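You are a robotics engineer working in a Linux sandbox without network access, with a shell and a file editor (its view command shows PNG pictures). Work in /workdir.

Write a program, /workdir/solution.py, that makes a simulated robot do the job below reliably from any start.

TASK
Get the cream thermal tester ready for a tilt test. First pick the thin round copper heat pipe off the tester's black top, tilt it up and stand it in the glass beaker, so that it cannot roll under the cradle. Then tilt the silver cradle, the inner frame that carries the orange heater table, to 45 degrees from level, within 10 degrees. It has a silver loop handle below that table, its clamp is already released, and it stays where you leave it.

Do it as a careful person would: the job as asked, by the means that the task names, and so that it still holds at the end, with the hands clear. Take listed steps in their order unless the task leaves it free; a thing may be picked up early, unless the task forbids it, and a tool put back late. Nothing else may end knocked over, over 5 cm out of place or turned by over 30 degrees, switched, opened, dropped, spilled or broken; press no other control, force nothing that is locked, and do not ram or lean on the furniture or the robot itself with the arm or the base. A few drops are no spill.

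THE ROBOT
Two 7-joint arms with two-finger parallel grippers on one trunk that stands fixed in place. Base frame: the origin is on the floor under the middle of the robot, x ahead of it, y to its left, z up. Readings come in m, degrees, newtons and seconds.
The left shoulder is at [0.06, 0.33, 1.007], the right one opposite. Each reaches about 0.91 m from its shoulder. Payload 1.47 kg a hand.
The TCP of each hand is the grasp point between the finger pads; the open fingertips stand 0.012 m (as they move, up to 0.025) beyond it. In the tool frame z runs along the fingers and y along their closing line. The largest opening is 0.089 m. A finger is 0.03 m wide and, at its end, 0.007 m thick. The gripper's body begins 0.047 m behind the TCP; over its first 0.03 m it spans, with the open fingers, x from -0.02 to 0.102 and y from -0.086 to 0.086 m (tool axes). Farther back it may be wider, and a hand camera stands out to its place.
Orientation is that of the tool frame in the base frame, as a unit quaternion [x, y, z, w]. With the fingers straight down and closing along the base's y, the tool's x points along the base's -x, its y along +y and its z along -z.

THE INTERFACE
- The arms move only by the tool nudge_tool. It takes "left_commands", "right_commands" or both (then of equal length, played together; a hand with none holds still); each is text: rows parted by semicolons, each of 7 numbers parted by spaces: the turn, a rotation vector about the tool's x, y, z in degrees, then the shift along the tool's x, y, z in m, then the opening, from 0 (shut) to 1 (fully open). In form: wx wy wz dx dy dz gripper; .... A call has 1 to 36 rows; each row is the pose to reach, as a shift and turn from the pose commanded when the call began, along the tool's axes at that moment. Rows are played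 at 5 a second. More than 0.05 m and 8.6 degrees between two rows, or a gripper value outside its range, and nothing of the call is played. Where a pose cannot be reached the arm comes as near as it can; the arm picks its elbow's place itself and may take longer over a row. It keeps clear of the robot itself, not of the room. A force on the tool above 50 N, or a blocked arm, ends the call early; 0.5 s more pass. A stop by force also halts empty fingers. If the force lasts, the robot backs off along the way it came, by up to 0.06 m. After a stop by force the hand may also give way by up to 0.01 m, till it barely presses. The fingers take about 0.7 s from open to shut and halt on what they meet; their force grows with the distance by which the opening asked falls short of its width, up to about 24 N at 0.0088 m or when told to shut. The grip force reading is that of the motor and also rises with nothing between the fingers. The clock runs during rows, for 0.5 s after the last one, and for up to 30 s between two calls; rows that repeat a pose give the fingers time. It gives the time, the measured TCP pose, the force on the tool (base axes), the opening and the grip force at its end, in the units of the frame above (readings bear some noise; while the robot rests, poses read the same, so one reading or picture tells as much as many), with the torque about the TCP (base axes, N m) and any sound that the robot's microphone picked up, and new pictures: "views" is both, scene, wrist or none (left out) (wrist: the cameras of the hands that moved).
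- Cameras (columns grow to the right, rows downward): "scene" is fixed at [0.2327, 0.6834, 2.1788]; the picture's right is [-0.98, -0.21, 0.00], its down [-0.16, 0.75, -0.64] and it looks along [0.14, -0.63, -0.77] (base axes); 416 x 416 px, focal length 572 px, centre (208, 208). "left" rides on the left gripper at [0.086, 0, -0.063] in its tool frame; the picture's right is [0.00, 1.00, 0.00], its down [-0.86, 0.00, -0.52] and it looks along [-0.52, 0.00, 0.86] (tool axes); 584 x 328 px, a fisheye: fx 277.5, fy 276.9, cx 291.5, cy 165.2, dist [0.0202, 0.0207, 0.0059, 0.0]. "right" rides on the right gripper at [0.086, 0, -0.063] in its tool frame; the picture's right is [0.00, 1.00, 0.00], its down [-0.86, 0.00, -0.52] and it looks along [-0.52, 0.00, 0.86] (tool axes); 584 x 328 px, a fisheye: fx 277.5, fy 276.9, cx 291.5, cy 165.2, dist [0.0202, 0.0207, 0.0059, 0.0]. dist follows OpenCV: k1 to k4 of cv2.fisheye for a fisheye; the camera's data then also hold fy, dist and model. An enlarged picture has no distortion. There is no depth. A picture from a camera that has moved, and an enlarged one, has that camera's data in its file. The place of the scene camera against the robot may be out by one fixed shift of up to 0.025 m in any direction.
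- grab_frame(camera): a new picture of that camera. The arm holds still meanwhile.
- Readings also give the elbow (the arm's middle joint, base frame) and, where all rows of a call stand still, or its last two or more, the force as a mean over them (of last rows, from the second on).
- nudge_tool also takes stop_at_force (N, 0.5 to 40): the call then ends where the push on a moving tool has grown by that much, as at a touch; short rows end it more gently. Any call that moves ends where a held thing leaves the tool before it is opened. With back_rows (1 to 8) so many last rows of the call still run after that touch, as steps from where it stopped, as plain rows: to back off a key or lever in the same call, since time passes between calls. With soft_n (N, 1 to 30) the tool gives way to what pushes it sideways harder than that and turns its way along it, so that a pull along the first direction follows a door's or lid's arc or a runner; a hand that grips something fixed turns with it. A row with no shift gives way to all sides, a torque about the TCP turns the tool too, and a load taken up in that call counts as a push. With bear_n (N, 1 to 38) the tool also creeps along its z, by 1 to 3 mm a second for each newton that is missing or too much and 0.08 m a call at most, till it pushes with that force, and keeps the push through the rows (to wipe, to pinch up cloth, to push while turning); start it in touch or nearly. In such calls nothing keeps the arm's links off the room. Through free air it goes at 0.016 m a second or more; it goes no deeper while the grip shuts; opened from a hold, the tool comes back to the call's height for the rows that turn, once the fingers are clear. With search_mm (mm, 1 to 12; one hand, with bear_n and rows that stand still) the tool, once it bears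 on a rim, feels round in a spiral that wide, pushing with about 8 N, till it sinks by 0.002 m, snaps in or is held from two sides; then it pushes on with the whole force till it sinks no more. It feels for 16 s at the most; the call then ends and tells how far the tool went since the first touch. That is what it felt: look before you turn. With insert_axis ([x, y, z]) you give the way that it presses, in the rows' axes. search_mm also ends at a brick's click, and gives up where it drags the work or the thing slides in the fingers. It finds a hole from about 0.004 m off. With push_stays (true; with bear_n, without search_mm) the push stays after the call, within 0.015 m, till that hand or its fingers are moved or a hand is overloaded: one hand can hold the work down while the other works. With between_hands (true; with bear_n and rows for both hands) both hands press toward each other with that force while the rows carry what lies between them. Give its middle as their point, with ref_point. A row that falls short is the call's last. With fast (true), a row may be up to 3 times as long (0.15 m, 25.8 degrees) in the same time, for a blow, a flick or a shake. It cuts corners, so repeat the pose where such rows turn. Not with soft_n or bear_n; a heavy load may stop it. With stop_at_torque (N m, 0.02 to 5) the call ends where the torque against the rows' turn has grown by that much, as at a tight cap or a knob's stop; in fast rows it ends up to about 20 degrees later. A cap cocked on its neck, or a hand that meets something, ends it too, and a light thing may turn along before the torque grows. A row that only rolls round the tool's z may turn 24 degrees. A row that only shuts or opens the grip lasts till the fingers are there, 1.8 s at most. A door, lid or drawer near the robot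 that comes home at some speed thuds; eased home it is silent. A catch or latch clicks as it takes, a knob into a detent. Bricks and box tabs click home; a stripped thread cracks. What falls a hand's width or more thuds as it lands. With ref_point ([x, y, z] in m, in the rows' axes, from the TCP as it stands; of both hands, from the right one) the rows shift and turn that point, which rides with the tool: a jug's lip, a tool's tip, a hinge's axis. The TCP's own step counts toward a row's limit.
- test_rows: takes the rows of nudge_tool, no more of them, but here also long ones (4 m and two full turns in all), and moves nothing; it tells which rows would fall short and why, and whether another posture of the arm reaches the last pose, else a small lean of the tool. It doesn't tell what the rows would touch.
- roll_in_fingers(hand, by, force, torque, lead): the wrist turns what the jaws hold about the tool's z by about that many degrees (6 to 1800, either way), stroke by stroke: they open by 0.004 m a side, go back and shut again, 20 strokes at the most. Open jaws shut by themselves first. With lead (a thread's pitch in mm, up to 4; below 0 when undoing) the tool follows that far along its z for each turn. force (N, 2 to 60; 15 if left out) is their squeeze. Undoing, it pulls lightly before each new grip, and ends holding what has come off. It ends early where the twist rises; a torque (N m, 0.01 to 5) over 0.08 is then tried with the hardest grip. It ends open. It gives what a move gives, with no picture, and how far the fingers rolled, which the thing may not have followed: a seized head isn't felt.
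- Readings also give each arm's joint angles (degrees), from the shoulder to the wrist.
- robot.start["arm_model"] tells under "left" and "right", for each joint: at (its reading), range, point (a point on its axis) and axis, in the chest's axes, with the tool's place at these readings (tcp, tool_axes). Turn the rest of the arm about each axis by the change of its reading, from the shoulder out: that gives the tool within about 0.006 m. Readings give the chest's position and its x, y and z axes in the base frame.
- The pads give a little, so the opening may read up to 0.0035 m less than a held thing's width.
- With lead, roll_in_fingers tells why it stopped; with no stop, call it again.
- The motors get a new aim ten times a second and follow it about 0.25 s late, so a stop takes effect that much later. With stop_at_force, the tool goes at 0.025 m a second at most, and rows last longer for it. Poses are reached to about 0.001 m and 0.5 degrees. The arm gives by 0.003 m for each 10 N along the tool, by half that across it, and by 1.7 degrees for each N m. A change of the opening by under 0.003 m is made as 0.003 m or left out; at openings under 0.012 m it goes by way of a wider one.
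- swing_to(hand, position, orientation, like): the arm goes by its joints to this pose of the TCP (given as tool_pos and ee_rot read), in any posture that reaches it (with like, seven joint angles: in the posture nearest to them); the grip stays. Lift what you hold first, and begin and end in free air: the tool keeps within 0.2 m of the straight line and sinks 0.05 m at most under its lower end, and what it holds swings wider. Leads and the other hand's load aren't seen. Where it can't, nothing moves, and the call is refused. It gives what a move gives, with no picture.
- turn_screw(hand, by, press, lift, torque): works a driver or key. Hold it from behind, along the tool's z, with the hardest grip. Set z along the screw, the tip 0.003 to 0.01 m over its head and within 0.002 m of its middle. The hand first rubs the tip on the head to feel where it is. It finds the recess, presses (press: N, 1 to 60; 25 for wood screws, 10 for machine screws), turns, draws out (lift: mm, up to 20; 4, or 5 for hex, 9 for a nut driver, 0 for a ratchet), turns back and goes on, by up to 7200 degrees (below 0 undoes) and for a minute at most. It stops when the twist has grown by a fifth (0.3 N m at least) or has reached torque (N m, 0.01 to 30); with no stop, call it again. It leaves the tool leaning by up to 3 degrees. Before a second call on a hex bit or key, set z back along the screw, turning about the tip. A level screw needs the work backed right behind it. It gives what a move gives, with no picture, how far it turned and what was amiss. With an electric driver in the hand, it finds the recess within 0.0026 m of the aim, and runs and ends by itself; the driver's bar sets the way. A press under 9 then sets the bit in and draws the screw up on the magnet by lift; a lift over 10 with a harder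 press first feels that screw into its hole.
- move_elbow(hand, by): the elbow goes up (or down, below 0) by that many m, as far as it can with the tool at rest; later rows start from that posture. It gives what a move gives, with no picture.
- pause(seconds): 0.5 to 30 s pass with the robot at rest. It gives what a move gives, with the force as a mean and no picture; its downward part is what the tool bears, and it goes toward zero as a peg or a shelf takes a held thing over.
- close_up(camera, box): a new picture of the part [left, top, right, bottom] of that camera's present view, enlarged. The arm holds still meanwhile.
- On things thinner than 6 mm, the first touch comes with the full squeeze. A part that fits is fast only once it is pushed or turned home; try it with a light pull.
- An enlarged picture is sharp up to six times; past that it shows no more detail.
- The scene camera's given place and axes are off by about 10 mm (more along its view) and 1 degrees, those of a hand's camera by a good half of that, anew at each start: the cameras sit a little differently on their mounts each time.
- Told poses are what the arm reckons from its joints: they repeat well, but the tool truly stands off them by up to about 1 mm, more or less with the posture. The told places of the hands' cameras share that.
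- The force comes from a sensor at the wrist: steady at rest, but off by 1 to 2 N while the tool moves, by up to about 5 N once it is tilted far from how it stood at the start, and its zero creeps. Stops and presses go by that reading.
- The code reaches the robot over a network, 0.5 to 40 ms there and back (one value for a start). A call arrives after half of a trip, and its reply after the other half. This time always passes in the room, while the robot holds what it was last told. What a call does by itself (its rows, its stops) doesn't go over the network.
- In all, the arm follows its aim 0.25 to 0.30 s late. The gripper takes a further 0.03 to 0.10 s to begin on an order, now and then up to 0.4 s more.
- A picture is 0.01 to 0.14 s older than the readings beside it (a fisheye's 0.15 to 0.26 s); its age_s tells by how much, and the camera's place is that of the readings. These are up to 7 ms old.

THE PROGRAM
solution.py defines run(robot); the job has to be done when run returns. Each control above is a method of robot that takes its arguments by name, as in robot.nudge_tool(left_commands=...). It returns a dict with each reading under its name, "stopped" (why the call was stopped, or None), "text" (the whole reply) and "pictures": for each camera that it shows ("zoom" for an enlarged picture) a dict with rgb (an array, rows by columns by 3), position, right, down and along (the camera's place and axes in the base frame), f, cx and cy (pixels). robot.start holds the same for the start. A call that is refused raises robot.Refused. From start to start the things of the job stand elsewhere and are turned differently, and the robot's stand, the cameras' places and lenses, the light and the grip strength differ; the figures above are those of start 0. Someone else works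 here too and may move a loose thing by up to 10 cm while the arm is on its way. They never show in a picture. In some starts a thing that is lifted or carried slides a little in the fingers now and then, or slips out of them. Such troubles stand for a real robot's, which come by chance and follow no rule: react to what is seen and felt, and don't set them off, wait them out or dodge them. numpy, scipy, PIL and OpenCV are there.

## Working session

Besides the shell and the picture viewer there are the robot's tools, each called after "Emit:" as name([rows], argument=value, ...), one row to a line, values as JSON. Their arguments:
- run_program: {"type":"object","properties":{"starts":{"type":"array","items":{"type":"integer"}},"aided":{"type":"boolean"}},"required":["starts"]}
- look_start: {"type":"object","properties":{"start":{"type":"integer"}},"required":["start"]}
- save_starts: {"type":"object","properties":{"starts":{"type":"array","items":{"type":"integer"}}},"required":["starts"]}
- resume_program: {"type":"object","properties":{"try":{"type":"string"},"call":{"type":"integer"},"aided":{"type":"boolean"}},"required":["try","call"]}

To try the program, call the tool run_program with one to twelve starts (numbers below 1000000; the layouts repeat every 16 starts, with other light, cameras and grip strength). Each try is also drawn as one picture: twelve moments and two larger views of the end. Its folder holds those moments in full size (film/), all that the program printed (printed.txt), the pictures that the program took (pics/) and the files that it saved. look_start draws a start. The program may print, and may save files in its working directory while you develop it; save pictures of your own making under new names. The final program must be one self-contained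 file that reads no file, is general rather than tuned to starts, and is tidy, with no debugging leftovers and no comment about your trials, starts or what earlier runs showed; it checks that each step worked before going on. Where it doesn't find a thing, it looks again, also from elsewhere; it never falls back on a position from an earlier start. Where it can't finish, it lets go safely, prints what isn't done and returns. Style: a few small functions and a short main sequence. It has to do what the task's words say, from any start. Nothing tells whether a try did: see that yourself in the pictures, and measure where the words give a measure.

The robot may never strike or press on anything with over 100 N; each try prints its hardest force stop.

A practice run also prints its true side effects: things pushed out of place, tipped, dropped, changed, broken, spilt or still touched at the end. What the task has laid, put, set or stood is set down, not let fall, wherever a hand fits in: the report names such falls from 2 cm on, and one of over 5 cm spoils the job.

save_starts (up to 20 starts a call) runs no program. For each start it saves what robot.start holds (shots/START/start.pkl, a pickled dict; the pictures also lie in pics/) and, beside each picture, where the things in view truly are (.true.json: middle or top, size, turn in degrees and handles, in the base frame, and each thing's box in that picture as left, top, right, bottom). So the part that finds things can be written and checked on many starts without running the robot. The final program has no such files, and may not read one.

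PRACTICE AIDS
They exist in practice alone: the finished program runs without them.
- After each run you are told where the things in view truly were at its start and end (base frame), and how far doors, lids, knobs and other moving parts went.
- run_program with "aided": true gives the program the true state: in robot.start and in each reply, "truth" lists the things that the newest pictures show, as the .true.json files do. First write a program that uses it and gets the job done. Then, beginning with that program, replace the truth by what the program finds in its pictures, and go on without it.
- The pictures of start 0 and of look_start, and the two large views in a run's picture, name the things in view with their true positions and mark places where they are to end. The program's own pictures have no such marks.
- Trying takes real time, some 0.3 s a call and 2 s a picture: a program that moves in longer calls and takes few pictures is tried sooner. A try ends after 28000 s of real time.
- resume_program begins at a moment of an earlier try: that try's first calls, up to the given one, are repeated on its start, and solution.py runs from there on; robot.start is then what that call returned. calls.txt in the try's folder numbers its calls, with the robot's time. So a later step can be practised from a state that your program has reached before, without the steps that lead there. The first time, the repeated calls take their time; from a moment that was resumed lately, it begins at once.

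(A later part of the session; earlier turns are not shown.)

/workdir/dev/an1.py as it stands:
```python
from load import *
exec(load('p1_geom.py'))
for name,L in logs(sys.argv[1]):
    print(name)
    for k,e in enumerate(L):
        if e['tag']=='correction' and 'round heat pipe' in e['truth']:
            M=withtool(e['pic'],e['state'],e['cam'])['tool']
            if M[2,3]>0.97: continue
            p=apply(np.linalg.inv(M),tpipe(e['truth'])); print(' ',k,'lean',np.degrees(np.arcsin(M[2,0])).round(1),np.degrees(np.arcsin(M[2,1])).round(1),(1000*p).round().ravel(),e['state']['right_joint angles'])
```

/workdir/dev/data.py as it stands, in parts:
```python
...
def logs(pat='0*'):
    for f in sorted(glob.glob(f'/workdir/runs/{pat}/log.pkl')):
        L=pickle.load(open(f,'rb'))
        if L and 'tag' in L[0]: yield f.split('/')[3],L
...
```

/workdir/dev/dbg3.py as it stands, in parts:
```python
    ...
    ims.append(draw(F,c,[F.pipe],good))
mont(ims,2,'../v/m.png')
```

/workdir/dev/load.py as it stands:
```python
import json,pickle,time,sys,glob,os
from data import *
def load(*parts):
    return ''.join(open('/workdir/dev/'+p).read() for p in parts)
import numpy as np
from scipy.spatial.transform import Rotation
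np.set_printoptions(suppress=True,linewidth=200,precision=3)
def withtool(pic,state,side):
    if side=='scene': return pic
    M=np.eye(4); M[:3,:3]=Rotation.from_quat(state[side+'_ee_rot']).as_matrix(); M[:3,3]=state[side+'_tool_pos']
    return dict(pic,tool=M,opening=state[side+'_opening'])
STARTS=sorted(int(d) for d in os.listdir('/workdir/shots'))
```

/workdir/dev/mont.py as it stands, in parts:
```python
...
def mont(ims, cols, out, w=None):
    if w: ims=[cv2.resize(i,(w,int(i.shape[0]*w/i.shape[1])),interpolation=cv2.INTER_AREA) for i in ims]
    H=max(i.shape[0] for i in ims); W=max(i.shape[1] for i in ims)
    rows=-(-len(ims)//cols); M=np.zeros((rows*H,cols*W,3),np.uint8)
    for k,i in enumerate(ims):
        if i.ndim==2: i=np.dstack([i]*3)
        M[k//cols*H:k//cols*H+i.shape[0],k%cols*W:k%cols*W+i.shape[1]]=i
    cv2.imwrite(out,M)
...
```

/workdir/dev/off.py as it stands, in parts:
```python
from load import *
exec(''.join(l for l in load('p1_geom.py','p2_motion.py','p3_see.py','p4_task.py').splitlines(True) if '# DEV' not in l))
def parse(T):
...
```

Emit:
run_program(starts=[51,52,53,54,55,56,57,58,59,60,61,62], aided=true)

```text
start 51: the program ran to its end; ended at 177 s after 101 calls; force stops 0; side effects: none; picture: runs/017_start51/film.png
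truly, at the start (base frame, m): round heat pipe middle [0.52, -0.072, 0.915], turned -125.0 degrees; glass beaker middle [0.569, -0.406, 0.957], turned 17.0 degrees; tester tilting cradle middle [0.617, 0.221, 1.227], turned to -0.0 degrees (shut 0.0, open 90.0); tester cold plate ram middle [0.618, 0.211, 1.346], slid to 0.0 (shut 0.0, open 0.093); thermal tester emergency stop middle [0.46, -0.195, 0.934], slid to 0.0 (shut 0.0, open 0.008); lid middle [0.665, -0.255, 1.016], turned -145.0 degrees; alcohol spray bottle trigger middle [0.727, -0.217, 1.115], turned to -0.0 degrees (shut 0.0, open 20.0); grease tub middle [0.665, -0.255, 0.966], turned -145.0 degrees
truly, at the end (base frame, m): round heat pipe middle [0.583, -0.415, 0.984], turned -42.0 degrees; glass beaker middle [0.57, -0.406, 0.957], turned 17.0 degrees; tester tilting cradle middle [0.581, 0.221, 1.246], turned to 44.7 degrees (shut 0.0, open 90.0); tester cold plate ram middle [0.665, 0.211, 1.33], slid to 0.0004 (shut 0.0, open 0.093); tester tilt clamp middle [0.633, 0.402, 1.335], turned to 90.0 degrees (shut 0.0, open 90.0); thermal tester stop button middle [0.46, 0.23, 0.913], slid to -0.0 (shut 0.0, open 0.004)
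truly, parts that move: tester tilting cradle turns from 0 (shut) to 90 (open) degrees: -0 at the start, -0 to 44.7 on the way, 44.7 at the end; tester cold plate ram slides from 0 (shut) to 93 (open) mm: 0 at the start, 0 to 0.4 on the way, 0.4 at the end; thermal tester emergency stop slides from 0 (shut) to 8 (open) mm: 0 at the start, 0 to 0 on the way, 0 at the end; alcohol spray bottle trigger turns from 0 (shut) to 20 (open) degrees: -0 at the start, -0 to -0 on the way, -0 at the end; thermal tester stop button slides from 0 (shut) to 4 (open) mm: -0 at the start, -0 to -0 on the way, -0 at the end; thermal tester start button slides from 0 (shut) to 4 (open) mm: -0 at the start, -0 to -0 on the way, -0 at the end; tester tilt clamp turns from 0 (shut) to 90 (open) degrees: 90 at the start, 90 to 90 on the way, 90 at the end
Once more, as the beaker is not in sight
The pipe stands in the beaker and the cradle is tilted by 46 degrees.

start 52: the program ran to its end; ended at 153 s after 84 calls; force stops 0; side effects: none; picture: runs/017_start52/film.png
truly, at the start (base frame, m): round heat pipe middle [0.473, 0.031, 0.916], turned -48.0 degrees; glass beaker middle [0.557, -0.436, 0.957], turned -118.0 degrees; tester tilting cradle middle [0.617, 0.171, 1.227], turned to -0.0 degrees (shut 0.0, open 90.0); thermal tester emergency stop middle [0.46, -0.245, 0.934], slid to 0.0 (shut 0.0, open 0.008); thermal tester start button middle [0.46, 0.3, 0.913], slid to -0.0 (shut 0.0, open 0.004); tester cold plate ram middle [0.618, 0.161, 1.346], slid to 0.0 (shut 0.0, open 0.093); thermal tester stop button middle [0.46, 0.18, 0.913], slid to -0.0 (shut 0.0, open 0.004); lid middle [0.665, -0.305, 1.016], turned -145.0 degrees; alcohol spray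 bottle trigger middle [0.727, -0.267, 1.115], turned to -0.0 degrees (shut 0.0, open 20.0); grease tub middle [0.665, -0.305, 0.966], turned -145.0 degrees
truly, at the end (base frame, m): round heat pipe middle [0.567, -0.448, 0.984], turned -35.0 degrees; glass beaker middle [0.557, -0.437, 0.957], turned -119.0 degrees; tester tilting cradle middle [0.582, 0.171, 1.246], turned to 44.4 degrees (shut 0.0, open 90.0); tester cold plate ram middle [0.665, 0.161, 1.33], slid to 0.0004 (shut 0.0, open 0.093); tester tilt clamp middle [0.633, 0.352, 1.335], turned to 90.0 degrees (shut 0.0, open 90.0); thermal tester stop button middle [0.46, 0.18, 0.913], slid to -0.0 (shut 0.0, open 0.004); thermal tester start button middle [0.46, 0.3, 0.913], slid to -0.0 (shut 0.0, open 0.004)
truly, parts that move: tester tilting cradle turns from 0 (shut) to 90 (open) degrees: -0 at the start, -0 to 44.4 on the way, 44.4 at the end; thermal tester emergency stop slides from 0 (shut) to 8 (open) mm: 0 at the start, 0 to 0 on the way, 0 at the end; thermal tester start button slides from 0 (shut) to 4 (open) mm: -0 at the start, -0 to -0 on the way, -0 at the end; tester cold plate ram slides from 0 (shut) to 93 (open) mm: 0 at the start, 0 to 0.4 on the way, 0.4 at the end; thermal tester stop button slides from 0 (shut) to 4 (open) mm: -0 at the start, -0 to -0 on the way, -0 at the end; alcohol spray bottle trigger turns from 0 (shut) to 20 (open) degrees: -0 at the start, -0 to -0 on the way, -0 at the end; tester tilt clamp turns from 0 (shut) to 90 (open) degrees: 90 at the start, 90 to 90 on the way, 90 at the end
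Once more, as the pipe is not in sight
The pipe stands in the beaker and the cradle is tilted by 45 degrees.

start 53: the program ran to its end; ended at 211 s after 124 calls; force stops 0; side effects: none; picture: runs/017_start53/film.png
truly, at the start (base frame, m): round heat pipe middle [0.513, -0.331, 0.916], turned -7.0 degrees; glass beaker middle [0.467, -0.108, 0.959], turned -123.0 degrees; tester tilting cradle middle [0.617, 0.171, 1.227], turned to -0.0 degrees (shut 0.0, open 90.0); thermal tester emergency stop middle [0.46, -0.245, 0.934], slid to 0.0 (shut 0.0, open 0.008); thermal tester start button middle [0.46, 0.3, 0.913], slid to -0.0 (shut 0.0, open 0.004); tester cold plate ram middle [0.618, 0.161, 1.346], slid to 0.0 (shut 0.0, open 0.093); thermal tester stop button middle [0.46, 0.18, 0.913], slid to -0.0 (shut 0.0, open 0.004); lid middle [0.665, -0.305, 1.016], turned -145.0 degrees; alcohol spray bottle trigger middle [0.727, -0.267, 1.115], turned to -0.0 degrees (shut 0.0, open 20.0); grease tub middle [0.665, -0.305, 0.966], turned -145.0 degrees
truly, at the end (base frame, m): round heat pipe middle [0.464, -0.094, 0.986], turned -77.0 degrees; glass beaker middle [0.467, -0.106, 0.959], turned -124.0 degrees; tester tilting cradle middle [0.582, 0.171, 1.245], turned to 43.4 degrees (shut 0.0, open 90.0); tester cold plate ram middle [0.664, 0.161, 1.331], slid to 0.0004 (shut 0.0, open 0.093); tester tilt clamp middle [0.633, 0.352, 1.335], turned to 90.0 degrees (shut 0.0, open 90.0); thermal tester stop button middle [0.46, 0.18, 0.913], slid to -0.0 (shut 0.0, open 0.004); thermal tester start button middle [0.46, 0.3, 0.913], slid to -0.0 (shut 0.0, open 0.004)
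truly, parts that move: tester tilting cradle turns from 0 (shut) to 90 (open) degrees: -0 at the start, -0 to 43.4 on the way, 43.4 at the end; thermal tester emergency stop slides from 0 (shut) to 8 (open) mm: 0 at the start, 0 to 0 on the way, 0 at the end; thermal tester start button slides from 0 (shut) to 4 (open) mm: -0 at the start, -0 to -0 on the way, -0 at the end; tester cold plate ram slides from 0 (shut) to 93 (open) mm: 0 at the start, 0 to 0.4 on the way, 0.4 at the end; thermal tester stop button slides from 0 (shut) to 4 (open) mm: -0 at the start, -0 to -0 on the way, -0 at the end; alcohol spray bottle trigger turns from 0 (shut) to 20 (open) degrees: -0 at the start, -0 to -0 on the way, -0 at the end; tester tilt clamp turns from 0 (shut) to 90 (open) degrees: 90 at the start, 90 to 90 on the way, 90 at the end
Once more, as the beaker is not in sight
Once more, as the pipe left the fingers
The pipe stands in the beaker and the cradle is tilted by 45 degrees.

start 54: the program ran to its end; ended at 112 s after 62 calls; force stops 0; side effects: none; picture: runs/017_start54/film.png
truly, at the start (base frame, m): round heat pipe middle [0.592, -0.166, 0.915], turned -45.0 degrees; glass beaker middle [0.656, -0.529, 0.957], turned -148.0 degrees; tester tilting cradle middle [0.667, 0.171, 1.227], turned to -0.0 degrees (shut 0.0, open 90.0); thermal tester start button middle [0.51, 0.3, 0.913], slid to -0.0 (shut 0.0, open 0.004); thermal tester stop button middle [0.51, 0.18, 0.913], slid to -0.0 (shut 0.0, open 0.004); tester cold plate ram middle [0.668, 0.161, 1.346], slid to 0.0 (shut 0.0, open 0.093)
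truly, at the end (base frame, m): round heat pipe middle [0.663, -0.543, 0.984], turned 121.0 degrees; glass beaker middle [0.657, -0.53, 0.957], turned -148.0 degrees; tester tilting cradle middle [0.631, 0.171, 1.247], turned to 46.1 degrees (shut 0.0, open 90.0); tester cold plate ram middle [0.716, 0.161, 1.329], slid to 0.0004 (shut 0.0, open 0.093); tester tilt clamp middle [0.683, 0.352, 1.335], turned to 90.0 degrees (shut 0.0, open 90.0); thermal tester stop button middle [0.51, 0.18, 0.913], slid to -0.0 (shut 0.0, open 0.004)
truly, parts that move: tester tilting cradle turns from 0 (shut) to 90 (open) degrees: -0 at the start, -0 to 46.1 on the way, 46.1 at the end; thermal tester start button slides from 0 (shut) to 4 (open) mm: -0 at the start, -0 to -0 on the way, -0 at the end; thermal tester stop button slides from 0 (shut) to 4 (open) mm: -0 at the start, -0 to -0 on the way, -0 at the end; tester cold plate ram slides from 0 (shut) to 93 (open) mm: 0 at the start, 0 to 0.4 on the way, 0.4 at the end; thermal tester emergency stop slides from 0 (shut) to 8 (open) mm: 0 at the start, 0 to 0 on the way, 0 at the end; alcohol spray bottle trigger turns from 0 (shut) to 20 (open) degrees: -0 at the start, -0 to -0 on the way, -0 at the end; tester tilt clamp turns from 0 (shut) to 90 (open) degrees: 90 at the start, 90 to 90 on the way, 90 at the end
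The pipe stands in the beaker and the cradle is tilted by 46 degrees.

start 55: the program ran to its end; ended at 101 s after 54 calls; force stops 0; side effects: none; picture: runs/017_start55/film.png
truly, at the start (base frame, m): round heat pipe middle [0.453, -0.027, 0.916], turned 72.0 degrees; glass beaker middle [0.466, -0.37, 0.959], turned -147.0 degrees; tester tilting cradle middle [0.617, 0.121, 1.227], turned to -0.0 degrees (shut 0.0, open 90.0); tester cold plate ram middle [0.618, 0.111, 1.346], slid to 0.0 (shut 0.0, open 0.093); thermal tester emergency stop middle [0.46, -0.295, 0.934], slid to 0.0 (shut 0.0, open 0.008); thermal tester start button middle [0.46, 0.25, 0.913], slid to -0.0 (shut 0.0, open 0.004); thermal tester stop button middle [0.46, 0.13, 0.913], slid to -0.0 (shut 0.0, open 0.004); lid middle [0.665, -0.355, 1.016], turned -145.0 degrees; alcohol spray bottle trigger middle [0.727, -0.317, 1.115], turned to -0.0 degrees (shut 0.0, open 20.0); grease tub middle [0.665, -0.355, 0.966], turned -145.0 degrees
truly, at the end (base frame, m): round heat pipe middle [0.466, -0.387, 0.986], turned 104.0 degrees; glass beaker middle [0.467, -0.371, 0.959], turned -147.0 degrees; tester tilting cradle middle [0.582, 0.121, 1.245], turned to 43.3 degrees (shut 0.0, open 90.0); tester cold plate ram middle [0.664, 0.111, 1.331], slid to 0.0004 (shut 0.0, open 0.093); tester tilt clamp middle [0.633, 0.302, 1.335], turned to 90.0 degrees (shut 0.0, open 90.0); thermal tester stop button middle [0.46, 0.13, 0.913], slid to -0.0 (shut 0.0, open 0.004)
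truly, parts that move: tester tilting cradle turns from 0 (shut) to 90 (open) degrees: -0 at the start, -0 to 43.3 on the way, 43.3 at the end; tester cold plate ram slides from 0 (shut) to 93 (open) mm: 0 at the start, 0 to 0.4 on the way, 0.4 at the end; thermal tester emergency stop slides from 0 (shut) to 8 (open) mm: 0 at the start, 0 to 0 on the way, 0 at the end; thermal tester start button slides from 0 (shut) to 4 (open) mm: -0 at the start, -0 to -0 on the way, -0 at the end; thermal tester stop button slides from 0 (shut) to 4 (open) mm: -0 at the start, -0 to -0 on the way, -0 at the end; alcohol spray bottle trigger turns from 0 (shut) to 20 (open) degrees: -0 at the start, -0 to -0 on the way, -0 at the end; tester tilt clamp turns from 0 (shut) to 90 (open) degrees: 90 at the start, 90 to 90 on the way, 90 at the end
The pipe stands in the beaker and the cradle is tilted by 44 degrees.

start 56: the program ran to its end; ended at 234 s after 127 calls; force stops 0; side effects: none; picture: runs/017_start56/film.png
truly, at the start (base frame, m): round heat pipe middle [0.373, -0.564, 0.914], turned -36.0 degrees; glass beaker middle [0.093, -0.643, 0.959], turned -3.0 degrees; tester tilting cradle middle [0.522, -0.351, 1.227], turned to -0.0 degrees (shut 0.0, open 90.0); tester cold plate ram middle [0.516, -0.358, 1.346], slid to 0.0 (shut 0.0, open 0.093)
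truly, at the end (base frame, m): round heat pipe middle [0.109, -0.639, 0.985], turned 15.0 degrees; glass beaker middle [0.093, -0.643, 0.959], turned -3.0 degrees; tester tilting cradle middle [0.496, -0.325, 1.247], turned to 46.2 degrees (shut 0.0, open 90.0); tester cold plate ram middle [0.55, -0.392, 1.329], slid to 0.0004 (shut 0.0, open 0.093); tester tilt clamp middle [0.661, -0.233, 1.335], turned to 90.0 degrees (shut 0.0, open 90.0); thermal tester stop button middle [0.417, -0.233, 0.913], slid to -0.0 (shut 0.0, open 0.004)
truly, parts that move: tester tilting cradle turns from 0 (shut) to 90 (open) degrees: -0 at the start, -0 to 46.2 on the way, 46.2 at the end; tester cold plate ram slides from 0 (shut) to 93 (open) mm: 0 at the start, 0 to 0.4 on the way, 0.4 at the end; alcohol spray bottle trigger turns from 0 (shut) to 20 (open) degrees: -0 at the start, -0 to -0 on the way, -0 at the end; thermal tester emergency stop slides from 0 (shut) to 8 (open) mm: 0 at the start, 0 to 0 on the way, 0 at the end; thermal tester stop button slides from 0 (shut) to 4 (open) mm: -0 at the start, -0 to -0 on the way, -0 at the end; thermal tester start button slides from 0 (shut) to 4 (open) mm: -0 at the start, -0 to -0 on the way, -0 at the end; tester tilt clamp turns from 0 (shut) to 90 (open) degrees: 90 at the start, 90 to 90 on the way, 90 at the end
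Once more, as the pipe lies elsewhere now
The pipe stands in the beaker and the cradle is tilted by 45 degrees.

start 57: the program ran to its end; ended at 107 s after 62 calls; force stops 0; side effects: none; picture: runs/017_start57/film.png
truly, at the start (base frame, m): round heat pipe middle [0.468, -0.111, 0.916], turned -108.0 degrees; glass beaker middle [0.673, -0.151, 0.957], turned 53.0 degrees; tester tilting cradle middle [0.617, 0.121, 1.227], turned to -0.0 degrees (shut 0.0, open 90.0); tester cold plate ram middle [0.618, 0.111, 1.346], slid to 0.0 (shut 0.0, open 0.093); thermal tester emergency stop middle [0.46, -0.295, 0.934], slid to 0.0 (shut 0.0, open 0.008); thermal tester start button middle [0.46, 0.25, 0.913], slid to -0.0 (shut 0.0, open 0.004); thermal tester stop button middle [0.46, 0.13, 0.913], slid to -0.0 (shut 0.0, open 0.004); lid middle [0.665, -0.355, 1.016], turned -145.0 degrees; alcohol spray bottle trigger middle [0.727, -0.317, 1.115], turned to -0.0 degrees (shut 0.0, open 20.0); grease tub middle [0.665, -0.355, 0.966], turned -145.0 degrees
truly, at the end (base frame, m): round heat pipe middle [0.688, -0.146, 0.984], turned 10.0 degrees; glass beaker middle [0.673, -0.151, 0.957], turned 53.0 degrees; tester tilting cradle middle [0.582, 0.121, 1.246], turned to 44.4 degrees (shut 0.0, open 90.0); tester cold plate ram middle [0.665, 0.111, 1.33], slid to 0.0004 (shut 0.0, open 0.093); tester tilt clamp middle [0.633, 0.302, 1.335], turned to 90.0 degrees (shut 0.0, open 90.0); thermal tester stop button middle [0.46, 0.13, 0.913], slid to -0.0 (shut 0.0, open 0.004)
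truly, parts that move: tester tilting cradle turns from 0 (shut) to 90 (open) degrees: -0 at the start, -0 to 44.4 on the way, 44.4 at the end; tester cold plate ram slides from 0 (shut) to 93 (open) mm: 0 at the start, 0 to 0.4 on the way, 0.4 at the end; thermal tester emergency stop slides from 0 (shut) to 8 (open) mm: 0 at the start, 0 to 0 on the way, 0 at the end; thermal tester start button slides from 0 (shut) to 4 (open) mm: -0 at the start, -0 to -0 on the way, -0 at the end; thermal tester stop button slides from 0 (shut) to 4 (open) mm: -0 at the start, -0 to -0 on the way, -0 at the end; alcohol spray bottle trigger turns from 0 (shut) to 20 (open) degrees: -0 at the start, -0 to -0 on the way, -0 at the end; tester tilt clamp turns from 0 (shut) to 90 (open) degrees: 90 at the start, 90 to 90 on the way, 90 at the end
The pipe stands in the beaker and the cradle is tilted by 45 degrees.

start 58: the program ran to its end; ended at 105 s after 59 calls; force stops 0; side effects: none; picture: runs/017_start58/film.png
truly, at the start (base frame, m): round heat pipe middle [0.551, -0.067, 0.915], turned 159.0 degrees; glass beaker middle [0.511, -0.401, 0.959], turned -30.0 degrees; tester tilting cradle middle [0.617, 0.171, 1.227], turned to -0.0 degrees (shut 0.0, open 90.0); thermal tester emergency stop middle [0.46, -0.245, 0.934], slid to 0.0 (shut 0.0, open 0.008); thermal tester start button middle [0.46, 0.3, 0.913], slid to -0.0 (shut 0.0, open 0.004); tester cold plate ram middle [0.618, 0.161, 1.346], slid to 0.0 (shut 0.0, open 0.093); thermal tester stop button middle [0.46, 0.18, 0.913], slid to -0.0 (shut 0.0, open 0.004); lid middle [0.665, -0.305, 1.016], turned -145.0 degrees; alcohol spray bottle trigger middle [0.727, -0.267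, 1.115], turned to -0.0 degrees (shut 0.0, open 20.0); grease tub middle [0.665, -0.305, 0.966], turned -145.0 degrees
truly, at the end (base frame, m): round heat pipe middle [0.496, -0.395, 1.011], turned 131.0 degrees; glass beaker middle [0.504, -0.406, 0.959], turned -36.0 degrees; tester tilting cradle middle [0.581, 0.171, 1.246], turned to 44.8 degrees (shut 0.0, open 90.0); tester cold plate ram middle [0.665, 0.161, 1.33], slid to 0.0004 (shut 0.0, open 0.093); tester tilt clamp middle [0.633, 0.352, 1.335], turned to 90.0 degrees (shut 0.0, open 90.0); thermal tester stop button middle [0.46, 0.18, 0.913], slid to -0.0 (shut 0.0, open 0.004); thermal tester start button middle [0.46, 0.3, 0.913], slid to -0.0 (shut 0.0, open 0.004)
truly, parts that move: tester tilting cradle turns from 0 (shut) to 90 (open) degrees: -0 at the start, -0 to 44.8 on the way, 44.8 at the end; thermal tester emergency stop slides from 0 (shut) to 8 (open) mm: 0 at the start, 0 to 0 on the way, 0 at the end; thermal tester start button slides from 0 (shut) to 4 (open) mm: -0 at the start, -0 to -0 on the way, -0 at the end; tester cold plate ram slides from 0 (shut) to 93 (open) mm: 0 at the start, 0 to 0.4 on the way, 0.4 at the end; thermal tester stop button slides from 0 (shut) to 4 (open) mm: -0 at the start, -0 to -0 on the way, -0 at the end; alcohol spray bottle trigger turns from 0 (shut) to 20 (open) degrees: -0 at the start, -0 to -0 on the way, -0 at the end; tester tilt clamp turns from 0 (shut) to 90 (open) degrees: 90 at the start, 90 to 90 on the way, 90 at the end
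Once more, as the right arm finds no clear way
The pipe stands in the beaker and the cradle is tilted by 45 degrees.

start 59: the program ran to its end; ended at 417 s after 291 calls; force stops 0; side effects: round pipe on the floor; picture: runs/017_start59/film.png
truly, at the start (base frame, m): round heat pipe middle [0.519, 0.027, 0.916], turned 87.0 degrees; glass beaker middle [0.493, -0.139, 0.959], turned 100.0 degrees; tester tilting cradle middle [0.667, 0.171, 1.227], turned to -0.0 degrees (shut 0.0, open 90.0); thermal tester emergency stop middle [0.51, -0.245, 0.934], slid to 0.0 (shut 0.0, open 0.008); thermal tester start button middle [0.51, 0.3, 0.913], slid to -0.0 (shut 0.0, open 0.004); thermal tester stop button middle [0.51, 0.18, 0.913], slid to -0.0 (shut 0.0, open 0.004); tester cold plate ram middle [0.668, 0.161, 1.346], slid to 0.0 (shut 0.0, open 0.093); lid middle [0.715, -0.305, 1.016], turned -145.0 degrees
truly, at the end (base frame, m): round heat pipe middle [0.547, -0.275, 0.004], turned -179.0 degrees; glass beaker middle [0.493, -0.139, 0.959], turned 100.0 degrees; tester tilting cradle middle [0.667, 0.171, 1.227], turned to -0.0 degrees (shut 0.0, open 90.0); thermal tester emergency stop middle [0.51, -0.245, 0.934], slid to 0.0 (shut 0.0, open 0.008); lid middle [0.715, -0.305, 1.016], turned -145.0 degrees; alcohol spray bottle middle [0.765, -0.235, 1.035], turned 110.0 degrees; alcohol spray bottle trigger middle [0.777, -0.267, 1.115], turned to -0.0 degrees (shut 0.0, open 20.0); grease tub middle [0.715, -0.305, 0.966], turned -145.0 degrees; thermal tester stop button middle [0.51, 0.18, 0.913], slid to -0.0 (shut 0.0, open 0.004); tester cold plate ram middle [0.668, 0.161, 1.346], slid to 0.0 (shut 0.0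, open 0.093)
truly, parts that move: tester tilting cradle turns from 0 (shut) to 90 (open) degrees: -0 at the start, -0 to -0 on the way, -0 at the end; thermal tester emergency stop slides from 0 (shut) to 8 (open) mm: 0 at the start, 0 to 0 on the way, 0 at the end; thermal tester start button slides from 0 (shut) to 4 (open) mm: -0 at the start, -0 to -0 on the way, -0 at the end; thermal tester stop button slides from 0 (shut) to 4 (open) mm: -0 at the start, -0 to -0 on the way, -0 at the end; tester cold plate ram slides from 0 (shut) to 93 (open) mm: 0 at the start, 0 to 0 on the way, 0 at the end; alcohol spray bottle trigger turns from 0 (shut) to 20 (open) degrees: -0 at the start, -0 to -0 on the way, -0 at the end
Once more, as the pipe left the fingers
Once more, as the pipe is not in sight
Once more, as the pipe is not in sight
Once more, as the pipe is not in sight
Once more, as the pipe is not in sight
Once more, as the pipe is not in sight
Once more, as the pipe is not in sight
Once more, as the pipe is not in sight
Once more, as the pipe is not in sight
Once more, as the pipe is not in sight
Once more, as the pipe is not in sight
Once more, as the pipe is not in sight
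Once more, as the pipe is not in sight
Not done: standing the pipe in the beaker and tilting the cradle (the pipe was not seen to stand in the beaker).

start 60: the program ran to its end; ended at 365 s after 271 calls; force stops 0; side effects: none; picture: runs/017_start60/film.png
truly, at the start (base frame, m): round heat pipe middle [0.471, -0.285, 0.916], turned -148.0 degrees; glass beaker middle [0.558, -0.48, 0.957], turned 16.0 degrees; tester tilting cradle middle [0.617, 0.221, 1.227], turned to -0.0 degrees (shut 0.0, open 90.0); tester cold plate ram middle [0.618, 0.211, 1.346], slid to 0.0 (shut 0.0, open 0.093); thermal tester start button middle [0.46, 0.35, 0.913], slid to -0.0 (shut 0.0, open 0.004); thermal tester stop button middle [0.46, 0.23, 0.913], slid to -0.0 (shut 0.0, open 0.004); thermal tester emergency stop middle [0.46, -0.195, 0.934], slid to 0.0 (shut 0.0, open 0.008); lid middle [0.665, -0.255, 1.016], turned -145.0 degrees; alcohol spray bottle trigger middle [0.727, -0.217, 1.115], turned to -0.0 degrees (shut 0.0, open 20.0); grease tub middle [0.665, -0.255, 0.966], turned -145.0 degrees
truly, at the end (base frame, m): round heat pipe middle [0.484, -0.207, 0.916], turned -145.0 degrees; glass beaker middle [0.558, -0.48, 0.957], turned 16.0 degrees; tester tilting cradle middle [0.617, 0.221, 1.227], turned to -0.0 degrees (shut 0.0, open 90.0); alcohol spray bottle trigger middle [0.727, -0.217, 1.115], turned to -0.0 degrees (shut 0.0, open 20.0); alcohol spray bottle middle [0.715, -0.185, 1.035], turned 110.0 degrees; lid middle [0.665, -0.255, 1.016], turned -145.0 degrees; grease tub middle [0.665, -0.255, 0.966], turned -145.0 degrees; thermal tester emergency stop middle [0.46, -0.195, 0.934], slid to 0.0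 (shut 0.0, open 0.008); tester cold plate ram middle [0.618, 0.211, 1.346], slid to 0.0 (shut 0.0, open 0.093); thermal tester stop button middle [0.46, 0.23, 0.913], slid to -0.0 (shut 0.0, open 0.004)
truly, parts that move: tester tilting cradle turns from 0 (shut) to 90 (open) degrees: -0 at the start, -0 to -0 on the way, -0 at the end; tester cold plate ram slides from 0 (shut) to 93 (open) mm: 0 at the start, 0 to 0 on the way, 0 at the end; thermal tester start button slides from 0 (shut) to 4 (open) mm: -0 at the start, -0 to -0 on the way, -0 at the end; thermal tester stop button slides from 0 (shut) to 4 (open) mm: -0 at the start, -0 to -0 on the way, -0 at the end; thermal tester emergency stop slides from 0 (shut) to 8 (open) mm: 0 at the start, 0 to 0 on the way, 0 at the end; alcohol spray bottle trigger turns from 0 (shut) to 20 (open) degrees: -0 at the start, -0 to -0 on the way, -0 at the end
Once more, as the pipe is not in sight
Once more, as the pipe is not in sight
Once more, as the beaker is not in sight
Once more, as the pipe is not in sight
Once more, as the beaker is not in sight
Once more, as the beaker is not in sight
Once more, as the right arm finds no clear way
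Once more, as the beaker is not in sight
Once more, as the beaker is not in sight
Once more, as the beaker is not in sight
Once more, as the beaker is not in sight
Once more, as the beaker is not in sight
Once more, as the beaker is not in sight
Once more, as the beaker is not in sight
Not done: standing the pipe in the beaker and tilting the cradle (the pipe was not seen to stand in the beaker).

start 61: the program ran to its end; ended at 96 s after 55 calls; force stops 0; side effects: none; picture: runs/017_start61/film.png
truly, at the start (base frame, m): round heat pipe middle [0.441, -0.037, 0.916], turned -24.0 degrees; glass beaker middle [0.409, -0.262, 0.959], turned 171.0 degrees; tester tilting cradle middle [0.567, 0.221, 1.227], turned to -0.0 degrees (shut 0.0, open 90.0); tester cold plate ram middle [0.568, 0.211, 1.346], slid to 0.0 (shut 0.0, open 0.093); thermal tester start button middle [0.41, 0.35, 0.913], slid to -0.0 (shut 0.0, open 0.004); thermal tester emergency stop middle [0.41, -0.195, 0.934], slid to 0.0 (shut 0.0, open 0.008); thermal tester stop button middle [0.41, 0.23, 0.913], slid to -0.0 (shut 0.0, open 0.004); lid middle [0.615, -0.255, 1.016], turned -145.0 degrees; alcohol spray bottle trigger middle [0.677, -0.217, 1.115], turned to -0.0 degrees (shut 0.0, open 20.0); grease tub middle [0.615, -0.255, 0.966], turned -145.0 degrees; alcohol spray bottle middle [0.665, -0.185, 1.035], turned 110.0 degrees; insulating block middle [0.495, -0.6, 0.925], turned -82.0 degrees
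truly, at the end (base frame, m): round heat pipe middle [0.4, -0.248, 0.987], turned -79.0 degrees; glass beaker middle [0.408, -0.262, 0.959], turned 171.0 degrees; tester tilting cradle middle [0.532, 0.221, 1.245], turned to 43.0 degrees (shut 0.0, open 90.0); tester cold plate ram middle [0.614, 0.211, 1.331], slid to 0.0004 (shut 0.0, open 0.093); tester tilt clamp middle [0.583, 0.402, 1.335], turned to 90.0 degrees (shut 0.0, open 90.0); thermal tester stop button middle [0.41, 0.23, 0.913], slid to -0.0 (shut 0.0, open 0.004)
truly, parts that move: tester tilting cradle turns from 0 (shut) to 90 (open) degrees: -0 at the start, -0 to 43 on the way, 43 at the end; tester cold plate ram slides from 0 (shut) to 93 (open) mm: 0 at the start, 0 to 0.4 on the way, 0.4 at the end; thermal tester start button slides from 0 (shut) to 4 (open) mm: -0 at the start, -0 to -0 on the way, -0 at the end; thermal tester emergency stop slides from 0 (shut) to 8 (open) mm: 0 at the start, 0 to 0 on the way, 0 at the end; thermal tester stop button slides from 0 (shut) to 4 (open) mm: -0 at the start, -0 to -0 on the way, -0 at the end; alcohol spray bottle trigger turns from 0 (shut) to 20 (open) degrees: -0 at the start, -0 to -0 on the way, -0 at the end; tester tilt clamp turns from 0 (shut) to 90 (open) degrees: 90 at the start, 90 to 90 on the way, 90 at the end
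The pipe stands in the beaker and the cradle is tilted by 45 degrees.

start 62: the program ran to its end; ended at 100 s after 56 calls; force stops 0; side effects: none; picture: runs/017_start62/film.png
truly, at the start (base frame, m): round heat pipe middle [0.473, -0.078, 0.916], turned -157.0 degrees; glass beaker middle [0.459, -0.399, 0.959], turned 118.0 degrees; tester tilting cradle middle [0.617, 0.171, 1.227], turned to -0.0 degrees (shut 0.0, open 90.0); tester cold plate ram middle [0.618, 0.161, 1.346], slid to 0.0 (shut 0.0, open 0.093); thermal tester start button middle [0.46, 0.3, 0.913], slid to -0.0 (shut 0.0, open 0.004); thermal tester emergency stop middle [0.46, -0.245, 0.934], slid to 0.0 (shut 0.0, open 0.008); thermal tester stop button middle [0.46, 0.18, 0.913], slid to -0.0 (shut 0.0, open 0.004); lid middle [0.665, -0.305, 1.016], turned -145.0 degrees; alcohol spray bottle trigger middle [0.727, -0.267, 1.115], turned to -0.0 degrees (shut 0.0, open 20.0); grease tub middle [0.665, -0.305, 0.966], turned -145.0 degrees
truly, at the end (base frame, m): round heat pipe middle [0.466, -0.384, 0.986], turned 60.0 degrees; glass beaker middle [0.459, -0.398, 0.959], turned 118.0 degrees; tester tilting cradle middle [0.581, 0.171, 1.247], turned to 45.4 degrees (shut 0.0, open 90.0); tester cold plate ram middle [0.666, 0.161, 1.329], slid to 0.0004 (shut 0.0, open 0.093); tester tilt clamp middle [0.633, 0.352, 1.335], turned to 90.0 degrees (shut 0.0, open 90.0); thermal tester stop button middle [0.46, 0.18, 0.913], slid to -0.0 (shut 0.0, open 0.004); thermal tester start button middle [0.46, 0.3, 0.913], slid to -0.0 (shut 0.0, open 0.004)
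truly, parts that move: tester tilting cradle turns from 0 (shut) to 90 (open) degrees: -0 at the start, -0 to 45.4 on the way, 45.4 at the end; tester cold plate ram slides from 0 (shut) to 93 (open) mm: 0 at the start, 0 to 0.4 on the way, 0.4 at the end; thermal tester start button slides from 0 (shut) to 4 (open) mm: -0 at the start, -0 to -0 on the way, -0 at the end; thermal tester emergency stop slides from 0 (shut) to 8 (open) mm: 0 at the start, 0 to 0 on the way, 0 at the end; thermal tester stop button slides from 0 (shut) to 4 (open) mm: -0 at the start, -0 to -0 on the way, -0 at the end; alcohol spray bottle trigger turns from 0 (shut) to 20 (open) degrees: -0 at the start, -0 to -0 on the way, -0 at the end; tester tilt clamp turns from 0 (shut) to 90 (open) degrees: 90 at the start, 90 to 90 on the way, 90 at the end
The pipe stands in the beaker and the cradle is tilted by 45 degrees.
```

```bash
cd /workdir/runs; f(){ echo "== $1"; grep -v -E "^tilt|^clutter|^ \[" 017_start$1/trace.txt | sed -E 's/nudge_tool stopped in//; s/\(right hand\): //; s/round heat pipe/pipe/; s/(\.[0-9]{3})[0-9]+/\1/g; s/the force on the tool changed.*/F/' | awk '/^  pic/{printf "[%s/%s] ",$2,$3; next}{print}' | cut -c1-170 | head -$2; }; f 58 40; f 59 24; f 60 30
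```

```text
== 58
[7/3] [11/4] [13/5] [15/6] beaker [ 0.514 -0.403  1.006 ] 0.613 0.001
pipe [ 0.547 -0.079  0.915 ] 0.574
[21/7] pipe [ 0.548 -0.068  0.915 ] 0.511
[23/8] pipe [ 0.547 -0.067  0.915 ] 0.515
  stop 25 grip_pipe  row 16 F
grip 0.007 -0.004 [-0.1 -0.3  3.2] 0.020
  MOVED 28 carry_to_beaker pipe [0.55, -0.069, 0.915] -> [0.551, -0.07, 1.034] 159.0 160.0 2
  MOVED 29 locate_beaker pipe [0.551, -0.07, 1.034] -> [0.522, -0.17, 1.186] 160.0 158.0 7
  MOVED 30 locate_beaker pipe [0.522, -0.17, 1.186] -> [0.504, -0.393, 1.112] 158.0 135.0 14
[31/9] beaker [ 0.511 -0.401  1.006 ] 0.396 0.003
Once more, as the right arm finds no clear way
  MOVED 32 let_go pipe [0.504, -0.393, 1.112] -> [0.505, -0.392, 1.022] 135.0 135.0 14
  stop 32 let_go  row 33 F
  MOVED 33 let_go pipe [0.505, -0.392, 1.022] -> [0.497, -0.395, 1.011] 135.0 131.0 0
  MOVED 33 let_go glass beaker [0.511, -0.402, 0.959] -> [0.504, -0.406, 0.959] -30.0 -36.0 0
[36/10] stands 0.695
[39/11] stands -0.095
[43/12] stands 0.698
The pipe stands in the beaker and the cradle is tilted by 45 degrees.
== 59
[10/3] [12/4] [14/5] [16/6] beaker [ 0.498  -0.134  1.006 ] 0.670 0.003
pipe [0.524 0.031 0.915] 0.628
[20/7] pipe [0.517 0.033 0.915 ] 0.551
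[22/8] pipe [0.516 0.038 0.915 ] 0.523
  stop 24 grip_pipe  row 15 F
grip 0.007 -0.002 [-0.4  0.4  3.5] 10.239
slide 89 10.168
  MOVED 27 slide_clear pipe [0.517, 0.027, 0.916] -> [0.514, 0.039, 0.92] 86.0 56.0 1
  MOVED 28 slide_clear pipe [0.514, 0.039, 0.92] -> [0.515, 0.039, 0.916] 56.0 56.0 1
  stop 28 slide_clear  row 8 F
[31/9] pipe [0.515 0.045 0.915 ] 0.580
[38/10] pipe [0.517 0.036 0.915 ] 0.658
[40/11] pipe [0.514 0.035  0.915 ] 0.644
  stop 42 grip_pipe  row 15 F
grip 0.007 -0.002 [-0.8  0.7  3.3] 0.053
  MOVED 45 carry_to_beaker pipe [0.516, 0.038, 0.916] -> [0.48, -0.01, 0.935] 56.0 45.0 19
  MOVED 46 locate_beaker pipe [0.48, -0.01, 0.935] -> [0.547, -0.276, 0.004] 45.0 -179.0 5
  stop 46 locate_beaker swing_to stopped the held thing left the tool; the commanded pose is now the measured one
   46 heard thud
Once more, as the pipe left the fingers
[50/12] stands -0.255
[53/13] stands -0.258
[56/14] stands -0.231
[61/15] [63/16] [65/17] [67/18] beaker [ 0.495 -0.134  1.006 ] 0.709 0.003
== 60
[8/3] [10/4] [12/5] [14/6] beaker [ 0.569 -0.48    1.006 ] 0.704 0.009
pipe [ 0.476 -0.270  0.915 ] 0.662
[18/7] pipe [ 0.47   -0.291  0.915 ] 0.695
  MOVED 19 grip_pipe pipe [0.471, -0.285, 0.916] -> [0.484, -0.207, 0.916] -148.0 -145.0 0
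[20/8] pipe [ 0.747 -0.543  0.915 ] 0.261
[23/9] pipe [ 0.481 -0.216   0.915 ] 0.134
Once more, as the pipe is not in sight
[26/10] stands -0.041
[29/11] stands -0.123
[34/12] stands -0.112
[38/13] [40/14] [42/15] [44/16] beaker [ 0.567 -0.479  1.006 ] 0.716 0.008
pipe [ 0.487 -0.194  0.915 ] 0.361
[48/17] pipe [ 0.484  -0.201  0.915 ] 0.267
Once more, as the pipe is not in sight
[53/18] stands -0.147
[57/19] stands -0.035
[61/20] stands -0.103
[64/21] [67/22] [69/23] [71/24] beaker [ 0.650 -0.309   1.006 ] 0.425 0.183
[73/25] beaker [ 0.541 -0.615  1.006] 0.267 0.023
[75/26] beaker [ 0.710 -0.168   1.006 ] 0.256 0.183
[77/27] beaker [ 0.476 -0.189   1.006 ] 0.310 0.104
Once more, as the beaker is not in sight
[83/28] [85/29] [87/30] [89/31] beaker [ 0.563 -0.482  1.006 ] 0.635 0.009
pipe [ 0.486 -0.2    0.915] 0.370
[92/32] pipe [ 0.483 -0.2     0.915 ] 0.296
Once more, as the pipe is not in sight
[97/33] stands -0.162
[100/34] stands -0.001
[104/35] stands -0.187
[107/36] [110/37] [112/38] [114/39] beaker [ 0.565 -0.479  1.006 ] 0.436 0.006
```

```bash
cd /workdir/dev; cat > sh2.py <<'E'
from load import *
import cv2
exec(load('p1_geom.py','p2_motion.py','p3_see.py'))
ims=[]
for a in sys.argv[2:]:
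    pat,ks=a.split(':'); name,L=next(logs(pat))
    for k in map(int,ks.split(',')):
        e=L[k]; im=np.ascontiguousarray(e['pic']['rgb'][...,::-1]); cv2.putText(im,'%s %d %s'%(name[-3:],k,e['tag']),(5,15),0,0.5,(0,255,255),1); ims.append(im)
mont(ims,int(sys.argv[1]),'../v/m.png')
E
python3 sh2.py 3 017_start59:10,11,12 017_start58:8,9,10 017_start60:7,9,17; python3 an1.py '017*'; sed -n 40,47p ../runs/017_start59/calls.txt
```

```text
017_start51
  8 lean 0.3 0.3 [131.   1.  37. -29.   4.  36.] [12.6, 2.7, 14.7, 116.6, -1.0, 60.4, -26.1]
  18 lean 0.1 -0.1 [-129.    5.   37.   31.    5.   37.] [-78.3, -41.2, 88.1, 110.9, 42.8, 75.6, 122.5]
017_start52
  8 lean -20.0 0.4 [ 72.  11.  15. -75.  46.  69.] [43.2, 21.1, 13.5, 93.0, -25.4, 73.0, -66.7]
  11 lean -20.4 0.1 [  39.   -6.   26. -111.   -7.   82.] [44.4, 24.6, 16.6, 89.1, -28.8, 71.5, -74.5]
  14 lean -0.1 -0.1 [136. -12.  35. -24.  -9.  35.] [18.1, 4.9, -0.2, 113.7, 0.0, 61.4, -95.1]
017_start53
  8 lean -0.0 -0.5 [-26.   3.  35. 134.   0.  35.] [13.9, -12.7, -12.3, 132.8, -2.7, 59.5, 11.2]
  18 lean 0.4 -0.3 [  30.   -1.   35. -130.    2.   34.] [83.9, 68.9, -112.0, 124.6, 59.8, 95.0, 142.8]
  27 lean 0.0 0.1 [  32.   -0.   35. -128.    1.   34.] [92.8, -56.9, -70.2, 126.1, -52.3, 84.6, -127.6]
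017_start54
  8 lean 0.4 -0.2 [  33.    0.   37. -127.   -1.   36.] [-12.9, 16.9, 38.5, 102.3, -11.1, 65.0, -106.4]
017_start55
  8 lean 0.1 -0.3 [  33.   -6.   35. -127.   -8.   35.] [21.6, -1.9, 13.4, 121.8, 0.2, 60.0, 142.3]
017_start56
  8 lean 0.0 0.0 [ 13.  57.  37. 172.  71.  37.] [-33.1, -25.1, -4.1, 143.8, -1.9, 61.2, 2.3]
  11 lean -19.9 -0.0 [-130.   -2.   91.   20.   -5.   36.] [-35.2, 25.6, -13.8, 83.8, 4.4, 91.2, -5.5]
  14 lean -20.1 -0.1 [-92.  -3.  77.  58.  -4.  22.] [-38.7, 25.8, -4.1, 82.9, 2.0, 91.5, 0.1]
  17 lean -20.1 -0.2 [-68.  -3.  68.  82.  -3.  13.] [-45.8, 26.3, 5.8, 82.3, -6.5, 91.4, -11.3]
  20 lean -9.9 -0.1 [-100.   -3.   57.   57.   -1.   30.] [-54.1, 27.8, 17.5, 81.5, -9.6, 81.6, -7.1]
  23 lean 0.3 0.3 [-128.   -5.   36.   32.   -4.   37.] [-52.8, 25.6, 17.7, 86.9, -8.3, 68.4, -17.8]
017_start57
  8 lean 0.3 -0.1 [-133.    5.   34.   27.    3.   35.] [14.0, -6.7, 8.9, 127.0, 0.8, 59.8, 131.1]
017_start58
  8 lean 0.1 0.1 [-32.   2.  36. 128.   3.  36.] [10.7, 24.5, 17.1, 88.3, -7.4, 68.3, -130.5]
017_start59
  8 lean 9.7 -0.0 [-37.   2.  31. 121.   1.  58.] [13.3, 12.4, 19.5, 106.6, 4.5, 56.2, -57.0]
  11 lean 0.1 -0.2 [  29.    2.   36. -131.    5.   35.] [-80.4, -46.9, 94.8, 98.9, 47.3, 80.4, 131.4]
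017_start60
  8 lean 0.1 -0.2 [-185.   71.   35.  -26.   60.   35.] [-26.8, -21.1, 26.5, 138.5, 10.5, 60.9, 142.1]
017_start61
  8 lean 0.0 0.1 [  22.   -2.   36. -138.   -1.   36.] [57.9, -1.3, -13.7, 121.1, -0.4, 60.2, -111.0]
017_start62
  8 lean 0.2 0.2 [-135.    2.   34.   25.    2.   35.] [121.1, -41.5, -74.8, 124.0, -41.4, 74.1, -138.3]
40 70.4 s grab_frame
41 71.8 s nudge_tool
42 75.2 s nudge_tool
43 76.0 s nudge_tool
44 77.6 s nudge_tool
45 80.3 s nudge_tool
46 81.7 s swing_to
47 83.3 s nudge_tool
```

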